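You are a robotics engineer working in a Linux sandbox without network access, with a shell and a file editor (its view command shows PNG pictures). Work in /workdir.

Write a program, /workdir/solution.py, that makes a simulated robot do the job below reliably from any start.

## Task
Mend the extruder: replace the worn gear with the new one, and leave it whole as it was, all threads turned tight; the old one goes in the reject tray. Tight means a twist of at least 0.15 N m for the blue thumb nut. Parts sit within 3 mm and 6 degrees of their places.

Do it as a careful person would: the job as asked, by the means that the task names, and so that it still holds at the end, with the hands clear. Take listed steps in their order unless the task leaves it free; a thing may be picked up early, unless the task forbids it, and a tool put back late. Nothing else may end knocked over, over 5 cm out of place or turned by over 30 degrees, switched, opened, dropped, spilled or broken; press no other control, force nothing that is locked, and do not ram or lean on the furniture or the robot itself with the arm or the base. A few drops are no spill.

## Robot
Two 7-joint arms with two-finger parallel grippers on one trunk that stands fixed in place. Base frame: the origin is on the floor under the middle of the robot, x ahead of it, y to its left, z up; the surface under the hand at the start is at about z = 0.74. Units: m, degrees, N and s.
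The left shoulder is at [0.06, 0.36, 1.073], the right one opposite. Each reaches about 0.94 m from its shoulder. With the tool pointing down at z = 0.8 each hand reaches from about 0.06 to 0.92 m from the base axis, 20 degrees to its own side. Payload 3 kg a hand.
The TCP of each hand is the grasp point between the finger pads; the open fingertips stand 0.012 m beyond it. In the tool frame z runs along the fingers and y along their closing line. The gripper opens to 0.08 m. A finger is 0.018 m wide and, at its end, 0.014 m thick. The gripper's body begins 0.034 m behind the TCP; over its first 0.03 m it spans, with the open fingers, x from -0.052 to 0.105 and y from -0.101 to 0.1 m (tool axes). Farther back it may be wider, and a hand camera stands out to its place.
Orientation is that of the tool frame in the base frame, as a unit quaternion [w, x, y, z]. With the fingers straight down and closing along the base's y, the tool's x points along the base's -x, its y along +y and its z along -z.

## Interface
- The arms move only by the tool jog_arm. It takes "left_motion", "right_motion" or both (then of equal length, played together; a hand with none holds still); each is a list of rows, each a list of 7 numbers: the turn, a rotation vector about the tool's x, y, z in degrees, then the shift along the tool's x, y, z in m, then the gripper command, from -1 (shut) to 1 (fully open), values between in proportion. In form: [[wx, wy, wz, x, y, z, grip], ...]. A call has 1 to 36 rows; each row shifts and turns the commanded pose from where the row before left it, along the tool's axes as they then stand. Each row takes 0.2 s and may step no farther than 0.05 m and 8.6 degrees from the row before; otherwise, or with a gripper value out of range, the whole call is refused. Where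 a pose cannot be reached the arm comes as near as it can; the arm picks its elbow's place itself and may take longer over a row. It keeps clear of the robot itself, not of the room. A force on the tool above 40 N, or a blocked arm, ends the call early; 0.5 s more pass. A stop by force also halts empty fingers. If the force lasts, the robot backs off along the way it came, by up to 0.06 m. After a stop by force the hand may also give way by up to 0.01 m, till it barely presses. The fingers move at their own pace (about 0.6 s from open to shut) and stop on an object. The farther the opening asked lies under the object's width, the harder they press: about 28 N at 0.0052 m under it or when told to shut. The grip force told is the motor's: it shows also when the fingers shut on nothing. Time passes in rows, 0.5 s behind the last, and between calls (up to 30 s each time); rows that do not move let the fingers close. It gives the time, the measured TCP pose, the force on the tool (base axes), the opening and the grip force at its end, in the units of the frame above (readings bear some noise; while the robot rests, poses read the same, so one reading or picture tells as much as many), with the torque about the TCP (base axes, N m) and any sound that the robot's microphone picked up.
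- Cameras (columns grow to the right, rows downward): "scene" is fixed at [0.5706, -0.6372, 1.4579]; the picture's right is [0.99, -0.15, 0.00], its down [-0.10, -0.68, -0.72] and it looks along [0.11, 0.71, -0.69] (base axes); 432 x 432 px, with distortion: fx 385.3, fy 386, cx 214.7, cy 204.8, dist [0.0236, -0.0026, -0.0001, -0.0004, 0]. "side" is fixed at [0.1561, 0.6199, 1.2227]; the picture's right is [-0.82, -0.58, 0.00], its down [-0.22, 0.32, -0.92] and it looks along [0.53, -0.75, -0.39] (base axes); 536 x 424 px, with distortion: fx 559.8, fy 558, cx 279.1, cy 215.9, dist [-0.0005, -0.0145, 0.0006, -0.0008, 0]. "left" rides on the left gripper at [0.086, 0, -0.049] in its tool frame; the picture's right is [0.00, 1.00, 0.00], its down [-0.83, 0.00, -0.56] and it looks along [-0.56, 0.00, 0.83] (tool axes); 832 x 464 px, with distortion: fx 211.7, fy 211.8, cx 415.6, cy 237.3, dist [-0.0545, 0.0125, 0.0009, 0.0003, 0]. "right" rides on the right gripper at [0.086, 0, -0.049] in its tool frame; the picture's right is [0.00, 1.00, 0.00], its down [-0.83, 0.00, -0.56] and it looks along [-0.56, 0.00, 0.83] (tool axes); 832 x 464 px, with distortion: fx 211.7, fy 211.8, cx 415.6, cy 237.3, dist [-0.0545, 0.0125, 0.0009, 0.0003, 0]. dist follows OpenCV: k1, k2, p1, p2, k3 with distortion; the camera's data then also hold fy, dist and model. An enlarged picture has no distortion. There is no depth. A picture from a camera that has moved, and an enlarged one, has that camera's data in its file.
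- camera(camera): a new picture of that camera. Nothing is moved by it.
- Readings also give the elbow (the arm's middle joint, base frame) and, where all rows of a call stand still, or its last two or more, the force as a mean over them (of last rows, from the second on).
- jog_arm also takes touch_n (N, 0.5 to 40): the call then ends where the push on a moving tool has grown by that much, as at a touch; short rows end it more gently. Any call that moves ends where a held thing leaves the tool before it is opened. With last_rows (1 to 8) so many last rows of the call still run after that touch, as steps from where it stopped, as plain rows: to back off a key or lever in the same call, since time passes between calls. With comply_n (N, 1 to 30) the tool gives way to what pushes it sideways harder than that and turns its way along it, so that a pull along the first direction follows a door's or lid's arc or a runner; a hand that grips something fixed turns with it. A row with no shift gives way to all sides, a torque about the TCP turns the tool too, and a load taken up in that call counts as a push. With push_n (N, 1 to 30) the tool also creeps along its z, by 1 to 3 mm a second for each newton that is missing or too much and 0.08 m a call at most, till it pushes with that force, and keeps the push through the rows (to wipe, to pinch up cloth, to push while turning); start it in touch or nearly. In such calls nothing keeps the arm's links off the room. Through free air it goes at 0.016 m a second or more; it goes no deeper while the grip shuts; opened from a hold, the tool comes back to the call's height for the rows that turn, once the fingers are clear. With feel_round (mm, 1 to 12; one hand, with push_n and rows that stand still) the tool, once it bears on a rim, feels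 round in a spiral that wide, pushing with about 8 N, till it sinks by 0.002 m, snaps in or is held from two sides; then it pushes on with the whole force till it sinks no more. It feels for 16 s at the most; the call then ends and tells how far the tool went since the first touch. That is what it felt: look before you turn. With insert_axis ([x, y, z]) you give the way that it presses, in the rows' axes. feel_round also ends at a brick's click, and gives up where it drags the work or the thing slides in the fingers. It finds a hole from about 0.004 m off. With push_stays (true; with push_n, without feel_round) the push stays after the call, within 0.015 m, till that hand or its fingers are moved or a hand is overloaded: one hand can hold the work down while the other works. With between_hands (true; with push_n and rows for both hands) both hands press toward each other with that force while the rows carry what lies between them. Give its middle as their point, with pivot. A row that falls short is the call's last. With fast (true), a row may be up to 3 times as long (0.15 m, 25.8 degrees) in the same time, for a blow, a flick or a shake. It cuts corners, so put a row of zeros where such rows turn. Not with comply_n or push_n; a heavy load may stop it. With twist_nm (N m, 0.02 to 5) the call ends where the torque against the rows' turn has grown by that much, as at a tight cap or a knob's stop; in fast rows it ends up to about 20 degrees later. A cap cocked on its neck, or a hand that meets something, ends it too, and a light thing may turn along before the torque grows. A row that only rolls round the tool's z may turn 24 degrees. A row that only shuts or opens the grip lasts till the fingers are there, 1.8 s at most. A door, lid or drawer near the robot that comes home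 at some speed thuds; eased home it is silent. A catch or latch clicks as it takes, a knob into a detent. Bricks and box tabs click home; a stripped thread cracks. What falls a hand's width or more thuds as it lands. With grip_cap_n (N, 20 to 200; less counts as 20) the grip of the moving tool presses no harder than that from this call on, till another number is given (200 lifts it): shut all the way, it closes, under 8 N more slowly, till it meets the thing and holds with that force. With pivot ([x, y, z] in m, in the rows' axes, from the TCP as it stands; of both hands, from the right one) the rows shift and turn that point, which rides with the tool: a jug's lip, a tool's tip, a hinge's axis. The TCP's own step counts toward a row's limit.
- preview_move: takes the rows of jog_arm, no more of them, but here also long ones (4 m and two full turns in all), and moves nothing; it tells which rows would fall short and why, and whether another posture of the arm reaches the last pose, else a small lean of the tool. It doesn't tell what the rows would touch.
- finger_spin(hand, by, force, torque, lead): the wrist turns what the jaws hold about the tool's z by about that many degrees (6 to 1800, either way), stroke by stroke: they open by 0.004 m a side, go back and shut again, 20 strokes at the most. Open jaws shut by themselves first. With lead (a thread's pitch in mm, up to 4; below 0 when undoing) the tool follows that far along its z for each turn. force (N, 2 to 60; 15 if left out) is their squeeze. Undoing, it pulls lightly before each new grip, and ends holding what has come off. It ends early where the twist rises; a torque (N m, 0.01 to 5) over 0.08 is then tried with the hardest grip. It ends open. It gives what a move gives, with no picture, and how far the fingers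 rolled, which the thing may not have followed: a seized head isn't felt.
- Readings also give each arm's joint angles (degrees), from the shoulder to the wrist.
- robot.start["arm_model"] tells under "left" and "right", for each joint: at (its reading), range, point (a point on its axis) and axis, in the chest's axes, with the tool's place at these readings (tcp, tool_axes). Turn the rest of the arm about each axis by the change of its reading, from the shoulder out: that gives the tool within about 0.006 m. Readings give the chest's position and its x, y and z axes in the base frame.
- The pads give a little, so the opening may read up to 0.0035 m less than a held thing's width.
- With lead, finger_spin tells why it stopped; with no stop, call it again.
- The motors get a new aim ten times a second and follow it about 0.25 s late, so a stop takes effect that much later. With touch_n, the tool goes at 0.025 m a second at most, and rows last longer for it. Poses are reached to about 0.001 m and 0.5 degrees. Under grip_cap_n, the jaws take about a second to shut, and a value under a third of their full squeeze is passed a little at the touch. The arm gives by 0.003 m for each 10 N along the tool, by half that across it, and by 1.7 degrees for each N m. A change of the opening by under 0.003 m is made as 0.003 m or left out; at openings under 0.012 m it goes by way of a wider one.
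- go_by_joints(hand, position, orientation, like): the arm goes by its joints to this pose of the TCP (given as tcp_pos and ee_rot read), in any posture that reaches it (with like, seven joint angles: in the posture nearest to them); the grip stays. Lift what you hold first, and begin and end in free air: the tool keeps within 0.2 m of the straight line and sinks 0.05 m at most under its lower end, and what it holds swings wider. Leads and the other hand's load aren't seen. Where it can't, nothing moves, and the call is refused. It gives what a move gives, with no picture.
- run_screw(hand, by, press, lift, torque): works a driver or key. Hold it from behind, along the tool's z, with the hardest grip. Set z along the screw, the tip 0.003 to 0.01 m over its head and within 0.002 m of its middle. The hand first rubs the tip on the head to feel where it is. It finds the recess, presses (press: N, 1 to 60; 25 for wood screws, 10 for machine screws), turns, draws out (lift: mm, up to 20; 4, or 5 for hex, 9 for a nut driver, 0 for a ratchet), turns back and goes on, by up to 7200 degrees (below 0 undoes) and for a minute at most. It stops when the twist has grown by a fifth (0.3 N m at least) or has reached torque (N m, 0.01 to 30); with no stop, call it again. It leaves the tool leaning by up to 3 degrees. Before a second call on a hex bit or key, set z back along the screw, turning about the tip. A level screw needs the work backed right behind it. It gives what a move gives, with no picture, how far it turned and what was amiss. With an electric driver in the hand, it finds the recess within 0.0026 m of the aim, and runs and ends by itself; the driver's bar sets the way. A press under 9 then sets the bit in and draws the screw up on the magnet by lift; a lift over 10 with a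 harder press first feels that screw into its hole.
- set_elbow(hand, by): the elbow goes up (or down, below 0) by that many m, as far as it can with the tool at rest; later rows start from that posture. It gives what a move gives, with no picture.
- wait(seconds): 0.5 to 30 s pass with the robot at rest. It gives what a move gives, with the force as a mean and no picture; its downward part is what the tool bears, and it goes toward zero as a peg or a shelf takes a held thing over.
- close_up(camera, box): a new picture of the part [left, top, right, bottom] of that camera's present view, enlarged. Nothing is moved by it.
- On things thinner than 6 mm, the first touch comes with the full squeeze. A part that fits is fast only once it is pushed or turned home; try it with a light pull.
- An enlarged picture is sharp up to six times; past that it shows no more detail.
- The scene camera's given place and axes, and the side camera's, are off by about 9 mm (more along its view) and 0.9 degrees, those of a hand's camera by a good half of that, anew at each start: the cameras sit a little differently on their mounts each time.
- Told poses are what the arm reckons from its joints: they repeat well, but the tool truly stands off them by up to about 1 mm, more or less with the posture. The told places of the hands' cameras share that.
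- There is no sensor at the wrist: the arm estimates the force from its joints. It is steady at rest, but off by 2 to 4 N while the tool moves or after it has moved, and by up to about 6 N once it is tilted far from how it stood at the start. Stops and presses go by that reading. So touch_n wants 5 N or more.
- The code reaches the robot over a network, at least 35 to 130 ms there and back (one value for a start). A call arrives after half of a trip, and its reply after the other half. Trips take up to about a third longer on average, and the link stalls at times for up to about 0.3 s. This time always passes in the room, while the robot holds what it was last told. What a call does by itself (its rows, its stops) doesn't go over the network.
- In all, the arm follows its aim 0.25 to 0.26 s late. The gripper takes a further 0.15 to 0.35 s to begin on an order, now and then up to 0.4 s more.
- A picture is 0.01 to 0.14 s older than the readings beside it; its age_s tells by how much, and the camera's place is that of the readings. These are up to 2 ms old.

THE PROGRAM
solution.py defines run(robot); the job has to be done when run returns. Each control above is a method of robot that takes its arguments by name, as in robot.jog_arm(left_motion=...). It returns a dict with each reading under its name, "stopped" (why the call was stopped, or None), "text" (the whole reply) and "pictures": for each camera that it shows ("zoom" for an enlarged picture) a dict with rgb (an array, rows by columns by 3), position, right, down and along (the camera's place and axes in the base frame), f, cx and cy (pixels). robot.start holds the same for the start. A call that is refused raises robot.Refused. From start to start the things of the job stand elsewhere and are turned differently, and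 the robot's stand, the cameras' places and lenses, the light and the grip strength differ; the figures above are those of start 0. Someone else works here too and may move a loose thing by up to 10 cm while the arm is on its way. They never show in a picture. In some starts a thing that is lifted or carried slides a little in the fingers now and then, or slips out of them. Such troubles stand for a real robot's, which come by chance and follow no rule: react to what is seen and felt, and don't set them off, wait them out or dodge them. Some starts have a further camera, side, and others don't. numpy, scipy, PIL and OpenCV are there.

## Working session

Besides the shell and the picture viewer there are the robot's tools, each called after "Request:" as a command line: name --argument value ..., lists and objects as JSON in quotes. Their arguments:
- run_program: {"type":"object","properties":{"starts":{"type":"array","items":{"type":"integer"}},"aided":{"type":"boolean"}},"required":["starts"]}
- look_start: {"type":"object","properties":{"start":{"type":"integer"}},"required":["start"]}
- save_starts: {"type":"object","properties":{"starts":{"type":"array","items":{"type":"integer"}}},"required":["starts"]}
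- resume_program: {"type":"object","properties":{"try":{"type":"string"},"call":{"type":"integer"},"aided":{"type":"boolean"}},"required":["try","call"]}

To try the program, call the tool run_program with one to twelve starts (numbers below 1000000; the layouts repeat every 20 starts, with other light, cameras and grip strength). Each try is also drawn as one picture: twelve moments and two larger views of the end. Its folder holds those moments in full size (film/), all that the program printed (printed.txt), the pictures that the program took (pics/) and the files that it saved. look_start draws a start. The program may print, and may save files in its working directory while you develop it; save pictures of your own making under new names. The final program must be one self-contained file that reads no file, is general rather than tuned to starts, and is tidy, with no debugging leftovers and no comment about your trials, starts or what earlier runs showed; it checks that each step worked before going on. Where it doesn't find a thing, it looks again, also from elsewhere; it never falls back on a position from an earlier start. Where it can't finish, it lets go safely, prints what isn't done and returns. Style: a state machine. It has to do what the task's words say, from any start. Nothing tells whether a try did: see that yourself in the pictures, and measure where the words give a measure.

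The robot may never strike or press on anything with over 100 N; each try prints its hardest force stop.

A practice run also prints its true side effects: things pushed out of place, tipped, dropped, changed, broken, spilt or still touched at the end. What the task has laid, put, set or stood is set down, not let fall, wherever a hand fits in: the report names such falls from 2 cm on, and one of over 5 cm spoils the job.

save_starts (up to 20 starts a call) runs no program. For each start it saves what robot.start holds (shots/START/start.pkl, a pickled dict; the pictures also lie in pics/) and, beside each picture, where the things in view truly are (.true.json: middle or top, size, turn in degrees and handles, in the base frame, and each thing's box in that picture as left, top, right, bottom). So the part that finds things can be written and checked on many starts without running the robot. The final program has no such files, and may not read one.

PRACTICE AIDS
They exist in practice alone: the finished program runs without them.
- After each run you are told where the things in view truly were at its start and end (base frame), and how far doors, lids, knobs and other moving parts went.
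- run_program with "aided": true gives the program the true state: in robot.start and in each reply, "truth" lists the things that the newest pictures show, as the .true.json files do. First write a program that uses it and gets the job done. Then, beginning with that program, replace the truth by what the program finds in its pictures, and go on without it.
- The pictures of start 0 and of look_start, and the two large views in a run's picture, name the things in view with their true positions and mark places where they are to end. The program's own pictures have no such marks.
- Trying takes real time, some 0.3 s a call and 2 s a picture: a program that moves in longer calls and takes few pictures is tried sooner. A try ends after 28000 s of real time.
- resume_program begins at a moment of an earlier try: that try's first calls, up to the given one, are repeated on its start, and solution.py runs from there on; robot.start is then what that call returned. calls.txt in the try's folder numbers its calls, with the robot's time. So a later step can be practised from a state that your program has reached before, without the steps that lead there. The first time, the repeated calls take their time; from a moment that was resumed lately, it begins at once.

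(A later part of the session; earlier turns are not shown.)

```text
truly, at the start (base frame, m): new gear middle [0.579, 0.307, 0.756], turned -80.0 degrees; extruder cover middle [0.685, 0.05, 0.83], turned -90.0 degrees; blue thumb nut middle [0.685, 0.096, 0.841], turned -90.0 degrees; blue thumb nut middle [0.685, 0.004, 0.841], turned -90.0 degrees; feed wheel middle [0.685, 0.05, 0.848], turned -90.0 degrees; worn gear middle [0.685, 0.05, 0.81], turned -90.0 degrees; scrap top [0.615, -0.19, 0.752], turned -90.0 degrees; reject tray middle [0.615, -0.19, 0.76], turned -90.0 degrees; extruder body middle [0.685, 0.05, 0.799], turned -90.0 degrees; extruder parts board middle [0.685, 0.05, 0.748], turned -90.0 degrees
truly, at the end (base frame, m): new gear middle [0.65, 0.042, 0.81], turned -85.0 degrees; ball bearing middle [0.65, 0.042, 0.821], turned -115.0 degrees; extruder cover middle [0.651, 0.042, 0.83], turned -113.0 degrees; blue thumb nut middle [0.668, 0.084, 0.841], turned 26.0 degrees; blue thumb nut middle [0.367, 0.855, 0.007], turned -118.0 degrees; feed wheel middle [0.65, 0.042, 0.848], turned -105.0 degrees; worn gear middle [0.614, -0.19, 0.76], turned -90.0 degrees; scrap top [0.615, -0.19, 0.752], turned -90.0 degrees; extruder body middle [0.65, 0.042, 0.799], turned -113.0 degrees; extruder parts board middle [0.685, 0.05, 0.748], turned -90.0 degrees; reject tray middle [0.615, -0.19, 0.76], turned -90.0 degrees; extruder leaflet middle [1.018, 0.08, 0.873], turned -80.0 degrees; carriage parts board middle [0.805, 0.05, 0.529], turned -90.0 degrees
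90.9 [0.6497 0.0413 0.8529] [-90.   -0.3  -0. ] F [-6.7, 4.8, 19.9] M [0.31, 0.19, -0.03] op 0.0285 30.1 stop  ['heard: snap', 'stops so far: 1, the hardest at 40 N']
    T feed wheel [0.65, 0.042, 0.848] -105.0 0
press t 491.6 [0.6498 0.0413 0.8528] [-90.   -0.2  -0.1] F [-6.9, 4.8, 23.1] M [0.31, 0.3, -0.02] op 0.0285 29.7 stop  ['stops so far: 1, the hardest at 40 N']
    T feed wheel [0.65, 0.042, 0.848] -105.0 0
relax t 492.5 [0.6498 0.0413 0.8528] [-90.2  -0.3  -0. ] F [-5.6, 3.7, 19.2] M [0.32, 0.26, -0.08] op 0.0285 29.9 stop  ['stops so far: 1, the hardest at 40 N']
    T feed wheel [0.65, 0.042, 0.848] -105.0 0
relax t 493.3 [0.6498 0.0413 0.8528] [-90.2  -0.4  -0.1] F [-4.4, 3.0, 14.7] M [0.27, 0.09, -0.06] op 0.0285 30.0 stop  ['stops so far: 1, the hardest at 40 N']
    T feed wheel [0.65, 0.042, 0.848] -105.0 0
relax t 494.1 [0.6498 0.0413 0.8528] [-90.2  -0.6  -0.1] F [-3.3, 2.2, 11.3] M [0.26, 0.09, -0.09] op 0.0285 30.2 stop  ['stops so far: 1, the hardest at 40 N']
    T feed wheel [0.65, 0.042, 0.848] -105.0 0
relax t 494.9 [0.6498 0.0413 0.8528] [-90.2  -0.4  -0.1] F [-2.0, 1.1, 7.2] M [0.24, 0.04, -0.08] op 0.0285 30.2 stop  ['stops so far: 1, the hardest at 40 N']
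    T feed wheel [0.65, 0.042, 0.848] -105.0 0
relax t 495.7 [0.6498 0.0413 0.8528] [-90.2  -0.4  -0.1] F [-0.6, 0.0, 3.6] M [0.24, 0.0, -0.09] op 0.0285 29.8 stop  ['stops so far: 1, the hardest at 40 N']
    T feed wheel [0.65, 0.042, 0.848] -105.0 0
relax t 496.5 [0.6498 0.0413 0.8529] [-90.2  -0.4  -0.1] F [0.5, -1.0, -1.5] M [0.2, 0.0, -0.08] op 0.0285 29.7 stop  ['stops so far: 1, the hardest at 40 N']
    T feed wheel [0.65, 0.042, 0.848] -105.0 0
relax t 497.3 [0.6498 0.0413 0.8529] [-90.   -0.3  -0.2] F [1.4, -2.4, -7.5] M [0.25, 0.03, -0.03] op 0.0285 29.6 stop  ['stops so far: 1, the hardest at 40 N']
    T feed wheel [0.65, 0.042, 0.848] -105.0 0
    T new gear [0.65, 0.042, 0.81] -85.0 0
    T ball bearing [0.65, 0.042, 0.821] -115.0 0
    T extruder cover [0.651, 0.042, 0.83] -113.0 0
    T blue thumb nut [0.668, 0.084, 0.841] 26.0 0
    T blue thumb nut [0.367, 0.855, 0.007] -118.0 180
    T feed wheel [0.65, 0.042, 0.848] -105.0 0
    T worn gear [0.614, -0.19, 0.76] -90.0 0
    T scrap None -90.0 None
    T extruder body [0.65, 0.042, 0.799] -113.0 0
    T extruder parts board [0.685, 0.05, 0.748] -90.0 0
    T reject tray [0.615, -0.19, 0.76] -90.0 0
    T extruder leaflet [1.018, 0.08, 0.873] -80.0 0
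    T carriage parts board [0.805, 0.05, 0.529] -90.0 0

start 9: the program ran to its end; ended at 496 s after 320 calls; force stops 3, the hardest at 40 N; side effects: none; picture: runs/011_start9/film.png
truly, at the start (base frame, m): new gear middle [0.546, 0.339, 0.756], turned -22.0 degrees; extruder cover middle [0.535, 0.15, 0.83], turned -90.0 degrees; blue thumb nut middle [0.535, 0.196, 0.841], turned -90.0 degrees; blue thumb nut middle [0.535, 0.104, 0.841], turned -90.0 degrees; feed wheel middle [0.535, 0.15, 0.848], turned -90.0 degrees; worn gear middle [0.535, 0.15, 0.81], turned -90.0 degrees; scrap top [0.465, -0.09, 0.752], turned -90.0 degrees; reject tray middle [0.465, -0.09, 0.76], turned -90.0 degrees; extruder body middle [0.535, 0.15, 0.799], turned -90.0 degrees; extruder parts board middle [0.535, 0.15, 0.748], turned -90.0 degrees
truly, at the end (base frame, m): new gear middle [0.535, 0.153, 0.81], turned -28.0 degrees; ball bearing middle [0.535, 0.153, 0.821], turned -93.0 degrees; extruder cover middle [0.535, 0.153, 0.83], turned -96.0 degrees; blue thumb nut middle [0.54, 0.199, 0.841], turned 86.0 degrees; blue thumb nut middle [0.53, 0.108, 0.841], turned 159.0 degrees; feed wheel middle [0.535, 0.153, 0.848], turned -90.0 degrees; worn gear middle [0.464, -0.091, 0.76], turned -90.0 degrees; scrap top [0.465, -0.09, 0.752], turned -90.0 degrees; extruder body middle [0.535, 0.153, 0.799], turned -96.0 degrees; extruder parts board middle [0.535, 0.15, 0.748], turned -90.0 degrees; reject tray middle [0.465, -0.09, 0.76], turned -90.0 degrees; extruder leaflet middle [0.862, 0.082, 0.873], turned -91.0 degrees; yellow cloth middle [0.709, -0.481, 0.761], its own corners [[0.652, -0.545, 0.741], [0.627, -0.478, 0.741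], [0.782, -0.49, 0.741], [0.758, -0.595, 0.742]], 24% lying open
5, 0.153, 0.848] -90.0 0
press t 486.5 [0.5341 0.1538 0.8502] [-90.6  -0.2  -0. ] F [-2.7, 8.7, 31.6] M [-0.27, 0.49, 0.09] op 0.029 39.8 stop  ['stops so far: 3, the hardest at 40 N']
    T feed wheel [0.535, 0.153, 0.848] -90.0 0
relax t 487.2 [0.5341 0.1537 0.8501] [-90.6  -0.1  -0.1] F [-2.2, 8.4, 29.2] M [-0.31, 0.57, 0.09] op 0.029 40.2 stop  ['stops so far: 3, the hardest at 40 N']
    T feed wheel [0.535, 0.153, 0.848] -90.0 0
relax t 488.0 [0.5341 0.1537 0.85  ] [-90.6   0.1  -0.1] F [-2.5, 5.4, 23.7] M [-0.33, 0.56, 0.13] op 0.029 40.1 stop  ['stops so far: 3, the hardest at 40 N']
    T feed wheel [0.535, 0.153, 0.848] -90.0 0
relax t 488.8 [0.5341 0.1537 0.85  ] [-90.6   0.   -0.2] F [0.0, 5.9, 18.7] M [-0.33, 0.58, 0.1] op 0.029 40.3 stop  ['stops so far: 3, the hardest at 40 N']
    T feed wheel [0.535, 0.153, 0.848] -90.0 0
relax t 489.6 [0.5341 0.1537 0.85  ] [-90.6   0.   -0. ] F [0.8, 4.9, 13.8] M [-0.31, 0.51, 0.13] op 0.029 39.8 stop  ['stops so far: 3, the hardest at 40 N']
    T feed wheel [0.535, 0.153, 0.848] -90.0 0
relax t 490.4 [0.5341 0.1537 0.85  ] [-90.6   0.   -0. ] F [2.1, 3.7, 8.7] M [-0.34, 0.53, 0.11] op 0.029 39.5 stop  ['stops so far: 3, the hardest at 40 N']
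    T feed wheel [0.535, 0.153, 0.848] -90.0 0
relax t 491.2 [0.5341 0.1537 0.8499] [-90.6   0.   -0. ] F [2.8, 2.2, 3.9] M [-0.32, 0.48, 0.14] op 0.029 40.3 stop  ['stops so far: 3, the hardest at 40 N']
    T feed wheel [0.535, 0.153, 0.848] -90.0 0
relax t 491.9 [0.5341 0.1537 0.8499] [-90.6   0.   -0. ] F [3.6, 1.7, -1.9] M [-0.33, 0.43, 0.14] op 0.029 40.1 stop  ['stops so far: 3, the hardest at 40 N']
    T feed wheel [0.535, 0.153, 0.848] -90.0 0
relax t 492.7 [0.5341 0.1537 0.85  ] [-90.6  -0.2  -0. ] F [3.9, 1.0, -8.7] M [-0.33, 0.41, 0.12] op 0.029 39.6 stop  ['stops so far: 3, the hardest at 40 N']
    T feed wheel [0.535, 0.153, 0.848] -90.0 0
    T new gear [0.535, 0.153, 0.81] -28.0 0
    T ball bearing [0.535, 0.153, 0.821] -93.0 0
    T extruder cover [0.535, 0.153, 0.83] -96.0 0
    T blue thumb nut [0.54, 0.199, 0.841] 86.0 0
    T blue thumb nut [0.53, 0.108, 0.841] 159.0 0
    T feed wheel [0.535, 0.153, 0.848] -90.0 0
    T worn gear [0.464, -0.091, 0.76] -90.0 0
    T scrap None -90.0 None
    T extruder body [0.535, 0.153, 0.799] -96.0 0
    T extruder parts board [0.535, 0.15, 0.748] -90.0 0
    T reject tray [0.465, -0.09, 0.76] -90.0 0
    T extruder leaflet [0.862, 0.082, 0.873] -91.0 0
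    T yellow cloth [0.709, -0.481, 0.761] None None

start 10: the program ran to its end; ended at 490 s after 315 calls; force stops 5, the hardest at 42 N; side effects: none; picture: runs/011_start10/film.png
truly, at the start (base frame, m): new gear middle [0.621, 0.334, 0.756], turned -155.0 degrees; extruder cover middle [0.585, 0.15, 0.83], turned -90.0 degrees; blue thumb nut middle [0.585, 0.196, 0.841], turned -90.0 degrees; blue thumb nut middle [0.585, 0.104, 0.841], turned -90.0 degrees; feed wheel middle [0.585, 0.15, 0.848], turned -90.0 degrees; worn gear middle [0.585, 0.15, 0.81], turned -90.0 degrees; scrap top [0.515, -0.09, 0.752], turned -90.0 degrees; reject tray middle [0.515, -0.09, 0.76], turned -90.0 degrees; extruder body middle [0.585, 0.15, 0.799], turned -90.0 degrees; extruder parts board middle [0.585, 0.15, 0.748], turned -90.0 degrees
truly, at the end (base frame, m): new gear middle [0.538, 0.319, 0.756], turned 171.0 degrees; ball bearing middle [0.586, 0.15, 0.805], turned -86.0 degrees; extruder cover middle [0.585, 0.15, 0.83], turned -93.0 degrees; blue thumb nut middle [0.588, 0.196, 0.841], turned 169.0 degrees; blue thumb nut middle [0.583, 0.104, 0.841], turned 74.0 degrees; feed wheel middle [0.586, 0.15, 0.848], turned -105.0 degrees; worn gear middle [0.516, -0.089, 0.76], turned -91.0 degrees; scrap top [0.515, -0.09, 0.752], turned -90.0 degrees; extruder body middle [0.586, 0.15, 0.799], turned -93.0 degrees; extruder parts board middle [0.585, 0.15, 0.748], turned -90.0 degrees; reject tray middle [0.515, -0.09, 0.76], turned -90.0 degrees; extruder leaflet middle [0.93, 0.102, 0.873], turned -104.0 degrees; carriage parts board middle [0.705, 0.15, 0.529], turned -90.0 degrees
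ss t 481.1 [0.5858 0.1502 0.8527] [-90.2  -0.3  -0. ] F [-4.8, 2.1, 20.9] M [-0.11, -0.01, -0.1] op 0.0284 39.4 stop  ['stops so far: 5, the hardest at 42 N']
    T feed wheel [0.586, 0.15, 0.848] -105.0 0
press t 481.9 [0.5858 0.1502 0.8527] [-90.   -0.3  -0. ] F [-6.1, 2.7, 24.9] M [-0.1, 0.04, -0.1] op 0.0284 38.8 stop  ['stops so far: 5, the hardest at 42 N']
    T feed wheel [0.586, 0.15, 0.848] -105.0 0
relax t 482.7 [0.5858 0.1502 0.8527] [-90.   -0.3  -0. ] F [-4.5, 1.7, 20.2] M [-0.1, -0.01, -0.09] op 0.0284 39.3 stop  ['stops so far: 5, the hardest at 42 N']
    T feed wheel [0.586, 0.15, 0.848] -105.0 0
relax t 483.5 [0.5858 0.1502 0.8527] [-90.2  -0.2  -0. ] F [-3.2, 1.1, 16.1] M [-0.1, -0.03, -0.12] op 0.0284 37.8 stop  ['stops so far: 5, the hardest at 42 N']
    T feed wheel [0.586, 0.15, 0.848] -105.0 0
relax t 484.3 [0.5858 0.1502 0.8527] [-90.2  -0.2  -0. ] F [-1.5, 0.4, 11.5] M [-0.09, -0.03, -0.15] op 0.0284 39.2 stop  ['stops so far: 5, the hardest at 42 N']
    T feed wheel [0.586, 0.15, 0.848] -105.0 0
relax t 485.1 [0.5858 0.1502 0.8527] [-90.2  -0.1  -0.1] F [0.2, -0.3, 7.0] M [-0.1, -0.07, -0.14] op 0.0284 39.4 stop  ['stops so far: 5, the hardest at 42 N']
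    T feed wheel [0.586, 0.15, 0.848] -105.0 0
relax t 485.8 [0.5858 0.1502 0.8527] [-90.2  -0.1  -0.1] F [1.9, -1.2, 2.5] M [-0.1, -0.1, -0.13] op 0.0284 38.9 stop  ['stops so far: 5, the hardest at 42 N']
    T feed wheel [0.586, 0.15, 0.848] -105.0 0
relax t 486.6 [0.5858 0.1502 0.8527] [-90.2  -0.1  -0.1] F [3.7, -2.0, -2.0] M [-0.1, -0.13, -0.15] op 0.0284 38.6 stop  ['stops so far: 5, the hardest at 42 N']
    T feed wheel [0.586, 0.15, 0.848] -105.0 0
relax t 487.4 [0.5856 0.1502 0.8528] [-90.2  -0.2  -0. ] F [4.8, -2.7, -6.1] M [-0.12, -0.12, -0.14] op 0.0284 38.7 stop  ['stops so far: 5, the hardest at 42 N']
    T feed wheel [0.586, 0.15, 0.848] -105.0 0
    T new gear [0.538, 0.319, 0.756] 171.0 0
    T ball bearing [0.586, 0.15, 0.805] -86.0 0
    T extruder cover [0.585, 0.15, 0.83] -93.0 0
    T blue thumb nut [0.588, 0.196, 0.841] 169.0 0
    T blue thumb nut [0.583, 0.104, 0.841] 74.0 0
    T feed wheel [0.586, 0.15, 0.848] -105.0 0
    T worn gear [0.516, -0.089, 0.76] -91.0 0
    T scrap None -90.0 None
    T extruder body [0.586, 0.15, 0.799] -93.0 0
    T extruder parts board [0.585, 0.15, 0.748] -90.0 0
    T reject tray [0.515, -0.09, 0.76] -90.0 0
    T extruder leaflet [0.93, 0.102, 0.873] -104.0 0
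    T carriage parts board [0.705, 0.15, 0.529] -90.0 0

start 11: the program ran to its end; ended at 489 s after 323 calls; force stops 4, the hardest at 40 N; side effects: none; picture: runs/011_start11/film.png
truly, at the start (base frame, m): new gear middle [0.539, 0.295, 0.756], turned -132.0 degrees; extruder cover middle [0.585, 0.1, 0.83], turned -90.0 degrees; blue thumb nut middle [0.585, 0.146, 0.841], turned -90.0 degrees; blue thumb nut middle [0.585, 0.054, 0.841], turned -90.0 degrees; feed wheel middle [0.585, 0.1, 0.848], turned -90.0 degrees; worn gear middle [0.585, 0.1, 0.81], turned -90.0 degrees; scrap top [0.515, -0.14, 0.752], turned -90.0 degrees; reject tray middle [0.515, -0.14, 0.76], turned -90.0 degrees; extruder body middle [0.585, 0.1, 0.799], turned -90.0 degrees; extruder parts board middle [0.585, 0.1, 0.748], turned -90.0 degrees
truly, at the end (base frame, m): new gear middle [0.591, 0.1, 0.81], turned -135.0 degrees; ball bearing middle [0.591, 0.1, 0.821], turned -93.0 degrees; extruder cover middle [0.591, 0.1, 0.83], turned -92.0 degrees; blue thumb nut middle [0.593, 0.146, 0.841], turned 175.0 degrees; blue thumb nut middle [0.466, 0.058, 0.76], turned 110.0 degrees; feed wheel middle [0.567, 0.222, 0.755], turned -100.0 degrees; worn gear middle [0.516, -0.139, 0.76], turned -89.0 degrees; scrap top [0.515, -0.14, 0.752], turned -90.0 degrees; extruder body middle [0.592, 0.1, 0.799], turned -92.0 degrees; extruder parts board middle [0.585, 0.1, 0.748], turned -90.0 degrees; reject tray middle [0.515, -0.14, 0.76], turned -90.0 degrees; extruder leaflet middle [0.941, 0.186, 0.873], turned -100.0 degrees
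, 0.03] op 0.0 26.5 stop  ['stops so far: 4, the hardest at 40 N']
    T feed wheel [0.567, 0.222, 0.755] -100.0 0
press t 480.6 [0.5916 0.0559 0.8515] [79.9 -0.2 -0.3] F [-3.7, 8.9, 31.8] M [-0.21, 0.24, 0.02] op 0.0 26.4 stop  ['stops so far: 4, the hardest at 40 N']
    T feed wheel [0.567, 0.222, 0.755] -100.0 0
relax t 481.4 [0.5916 0.0559 0.8515] [79.9 -0.2 -0.1] F [-2.8, 8.1, 27.7] M [-0.21, 0.23, 0.03] op 0.0 26.3 stop  ['stops so far: 4, the hardest at 40 N']
    T feed wheel [0.567, 0.222, 0.755] -100.0 0
relax t 482.2 [0.5916 0.0559 0.8515] [79.9 -0.2 -0.1] F [-2.1, 7.3, 23.4] M [-0.24, 0.21, 0.03] op 0.0 26.3 stop  ['stops so far: 4, the hardest at 40 N']
    T feed wheel [0.567, 0.222, 0.755] -100.0 0
relax t 482.9 [0.5917 0.0559 0.8515] [79.9 -0.1 -0.1] F [-1.3, 6.4, 19.2] M [-0.23, 0.19, 0.03] op 0.0 26.3 stop  ['stops so far: 4, the hardest at 40 N']
    T feed wheel [0.567, 0.222, 0.755] -100.0 0
relax t 483.7 [0.5917 0.0559 0.8516] [79.9 -0.2 -0. ] F [-0.6, 5.4, 15.2] M [-0.23, 0.17, 0.03] op 0.0 26.5 stop  ['stops so far: 4, the hardest at 40 N']
    T feed wheel [0.567, 0.222, 0.755] -100.0 0
relax t 484.5 [0.5917 0.0558 0.8516] [79.9 -0.2 -0. ] F [0.4, 4.4, 10.7] M [-0.25, 0.15, 0.04] op 0.0 25.9 stop  ['stops so far: 4, the hardest at 40 N']
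    T feed wheel [0.567, 0.222, 0.755] -100.0 0
relax t 485.3 [0.5917 0.0558 0.8516] [79.9  0.  -0. ] F [1.3, 3.4, 6.5] M [-0.24, 0.14, 0.03] op 0.0 26.0 stop  ['stops so far: 4, the hardest at 40 N']
    T feed wheel [0.567, 0.222, 0.755] -100.0 0
relax t 486.0 [0.5917 0.0558 0.8517] [79.9 -0.   0.2] F [2.6, 0.8, 1.7] M [-0.08, 0.16, 0.03] op 0.0 26.5 stop  ['stops so far: 4, the hardest at 40 N']
    T feed wheel [0.567, 0.222, 0.755] -100.0 0
relax t 486.8 [0.5918 0.0557 0.8541] [79.9 -0.   0.2] F [1.2, 2.3, 0.2] M [-0.25, 0.0, -0.1] op 0.0 26.3 stop  ['stops so far: 4, the hardest at 40 N']
    T feed wheel [0.567, 0.222, 0.755] -100.0 0
    T new gear [0.591, 0.1, 0.81] -135.0 0
    T ball bearing [0.591, 0.1, 0.821] -93.0 0
    T extruder cover [0.591, 0.1, 0.83] -92.0 0
    T blue thumb nut [0.593, 0.146, 0.841] 175.0 0
    T blue thumb nut [0.466, 0.058, 0.76] 110.0 90
    T feed wheel [0.567, 0.222, 0.755] -100.0 0
    T worn gear [0.516, -0.139, 0.76] -89.0 0
    T scrap None -90.0 None
    T extruder body [0.592, 0.1, 0.799] -92.0 0
    T extruder parts board [0.585, 0.1, 0.748] -90.0 0
    T reject tray [0.515, -0.14, 0.76] -90.0 0
    T extruder leaflet [0.941, 0.186, 0.873] -100.0 0

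start 13: the program crashed; ended at 18 s after 12 calls; force stops 0; side effects: none; picture: runs/011_start13/film.png
truly, at the start (base frame, m): new gear middle [0.664, 0.392, 0.756], turned 123.0 degrees; extruder cover middle [0.635, 0.15, 0.83], turned -90.0 degrees; blue thumb nut middle [0.635, 0.196, 0.841], turned -90.0 degrees; blue thumb nut middle [0.635, 0.104, 0.841], turned -90.0 degrees; feed wheel middle [0.635, 0.15, 0.848], turned -90.0 degrees; scrap top [0.565, -0.09, 0.752], turned -90.0 degrees; reject tray middle [0.565, -0.09, 0.76], turned -90.0 degrees; extruder body middle [0.635, 0.15, 0.799], turned -90.0 degrees; extruder parts board middle [0.635, 0.15, 0.748], turned -90.0 degrees; yellow cloth middle [0.809, -0.481, 0.761], its own corners [[0.752, -0.545, 0.741], [0.727, -0.478, 0.741], [0.882, -0.49, 0.741], [0.858, -0.595, 0.742]], 24% lying open; extruder leaflet middle [0.989, 0.095, 0.873], turned -73.0 degrees
truly, at the end (base frame, m): new gear middle [0.664, 0.392, 0.756], turned 123.0 degrees; extruder cover middle [0.635, 0.15, 0.83], turned -90.0 degrees; blue thumb nut middle [0.635, 0.196, 0.841], turned -90.0 degrees; blue thumb nut middle [0.635, 0.104, 0.841], turned -90.0 degrees; feed wheel middle [0.635, 0.15, 0.848], turned -90.0 degrees; worn gear middle [0.635, 0.15, 0.81], turned -90.0 degrees; scrap top [0.565, -0.09, 0.752], turned -90.0 degrees; extruder body middle [0.635, 0.15, 0.799], turned -90.0 degrees; extruder parts board middle [0.635, 0.15, 0.748], turned -90.0 degrees; reject tray middle [0.565, -0.09, 0.76], turned -90.0 degrees; extruder leaflet middle [0.989, 0.095, 0.873], turned -73.0 degrees
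MAG 0.0025
Traceback (most recent call last):
  File "solution.py", line 121, in run
    try: job(robot)
         ~~~^^^^^^^
  File "solution.py", line 143, in job
    spots[name]=cand[0]; taken.append((cand[0],hx,hy))
                ~~~~^^^
IndexError: list index out of range

start 17: the program ran to its end; ended at 201 s after 110 calls; force stops 0; side effects: none; picture: runs/011_start17/film.png
truly, at the start (base frame, m): new gear middle [0.697, 0.157, 0.756], turned 5.0 degrees; extruder cover middle [0.635, 0.0, 0.83], turned -90.0 degrees; blue thumb nut middle [0.635, 0.046, 0.841], turned -90.0 degrees; blue thumb nut middle [0.635, -0.046, 0.841], turned -90.0 degrees; feed wheel middle [0.635, 0.0, 0.848], turned -90.0 degrees; worn gear middle [0.635, 0.0, 0.81], turned -90.0 degrees; scrap top [0.565, -0.24, 0.752], turned -90.0 degrees; reject tray middle [0.565, -0.24, 0.76], turned -90.0 degrees; extruder body middle [0.635, 0.0, 0.799], turned -90.0 degrees; extruder parts board middle [0.635, 0.0, 0.748], turned -90.0 degrees
truly, at the end (base frame, m): new gear middle [0.697, 0.157, 0.756], turned 5.0 degrees; ball bearing middle [0.622, 0.176, 0.759], turned -44.0 degrees; extruder cover middle [0.625, 0.161, 0.752], turned -90.0 degrees; blue thumb nut middle [0.525, 0.18, 0.755], turned -49.0 degrees; blue thumb nut middle [0.695, 0.2, 0.755], turned -42.0 degrees; feed wheel middle [0.525, 0.13, 0.755], turned -109.0 degrees; worn gear middle [0.635, -0.001, 0.81], turned -90.0 degrees; scrap top [0.565, -0.24, 0.752], turned -90.0 degrees; extruder body middle [0.635, -0.001, 0.799], turned -90.0 degrees; extruder parts board middle [0.635, 0.0, 0.748], turned -90.0 degrees; reject tray middle [0.565, -0.24, 0.76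], turned -90.0 degrees; extruder leaflet middle [0.936, 0.025, 0.873], turned -102.0 degrees
46, 0.841] -90.0 0
pull 4 t 138.9 [ 0.6351 -0.0469  0.8532] [78.2  0.2 -0.1] F [-1.3, -0.5, -4.2] M [-0.06, -0.43, 0.11] op 0.0227 36.0 stop  []
pull 5 t 147.5 [ 0.6352 -0.0465  0.8548] [78.2  0.2 -0.1] F [1.1, -1.3, -8.0] M [0.1, -0.15, 0.02] op 0.023 36.2 stop  []
pull 6 t 156.2 [ 0.6352 -0.0465  0.8585] [78.   0.2 -0.3] F [-0.8, -0.9, 0.3] M [0.16, -0.12, -0.08] op 0.0227 35.2 stop  []
   inhand blue thumb nut [ 0.7 -0.6 -9.4] -42.0 0
over blue thumb nut t 162.3 [0.6961 0.1987 0.8857] [-90.2  -0.3  -0.2] F [-1.6, -2.6, 0.0] M [0.33, -0.11, 0.16] op 0.0227 36.1 stop  []
set blue thumb nut t 164.9 [0.6945 0.2011 0.7644] [-90.2   0.2   0.1] F [-0.9, -0.1, 1.2] M [-0.11, -0.04, 0.04] op 0.0227 35.9 stop stopped in row 3 (left hand): the force on the tool changed  []
    T blue thumb nut [0.525, 0.18, 0.755] -49.0 0
    T blue thumb nut [0.695, 0.2, 0.755] -42.0 0
extruder cover t 175.8 [ 0.6352 -0.0013  0.8392] [-90.1  -0.1  -0.7] F [-0.5, 1.0, 0.4] M [-0.26, -0.09, 0.01] op 0.0353 35.7 stop  []
   inhand extruder cover [-0.1  0.7 -9.7] -90.0 1
over extruder cover t 179.4 [0.6247 0.1594 0.8852] [-89.7   0.    0.2] F [0.3, -1.3, -1.7] M [0.2, 0.11, 0.04] op 0.0353 35.9 stop  []
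set extruder cover t 182.4 [0.625  0.1602 0.7617] [-90.2   0.   -0.2] F [0.0, 0.1, 0.0] M [-0.07, -0.11, 0.1] op 0.0353 36.6 stop stopped in row 4 (left hand): the force on the tool changed  []
    T extruder cover [0.625, 0.161, 0.752] -90.0 0
ball bearing t 192.5 [ 0.6351 -0.0008  0.8315] [-90.2   0.1  -0.1] F [-0.5, -0.2, 0.1] M [0.02, -0.02, -0.16] op 0.0209 35.5 stop  []
   inhand ball bearing [-0.4 -0.2 -9.5] -89.0 0
!!! STOP 196.5 stopped in row 7 (left hand): the held thing left the tool; the commanded pose is now the measured one
!!! t 196.5 [0.6167 0.2262 0.8858] [-90.   -0.2  -0.2] F [0.3, -1.4, -0.9] M [0.11, 0.08, 0.06] op 0.0 26.2 stop stopped in row 7 (left hand): the held thing left the tool;  ['heard: thud']
    T new gear [0.697, 0.157, 0.756] 5.0 0
    T ball bearing [0.622, 0.176, 0.759] -44.0 0
    T extruder cover [0.625, 0.161, 0.752] -90.0 0
    T blue thumb nut [0.525, 0.18, 0.755] -49.0 0
    T blue thumb nut [0.695, 0.2, 0.755] -42.0 0
    T feed wheel [0.525, 0.13, 0.755] -109.0 0
    T worn gear [0.635, -0.001, 0.81] -90.0 0
    T scrap None -90.0 None
    T extruder body [0.635, -0.001, 0.799] -90.0 0
    T extruder parts board [0.635, 0.0, 0.748] -90.0 0
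    T reject tray [0.565, -0.24, 0.76] -90.0 0
    T extruder leaflet [0.936, 0.025, 0.873] -102.0 0
```

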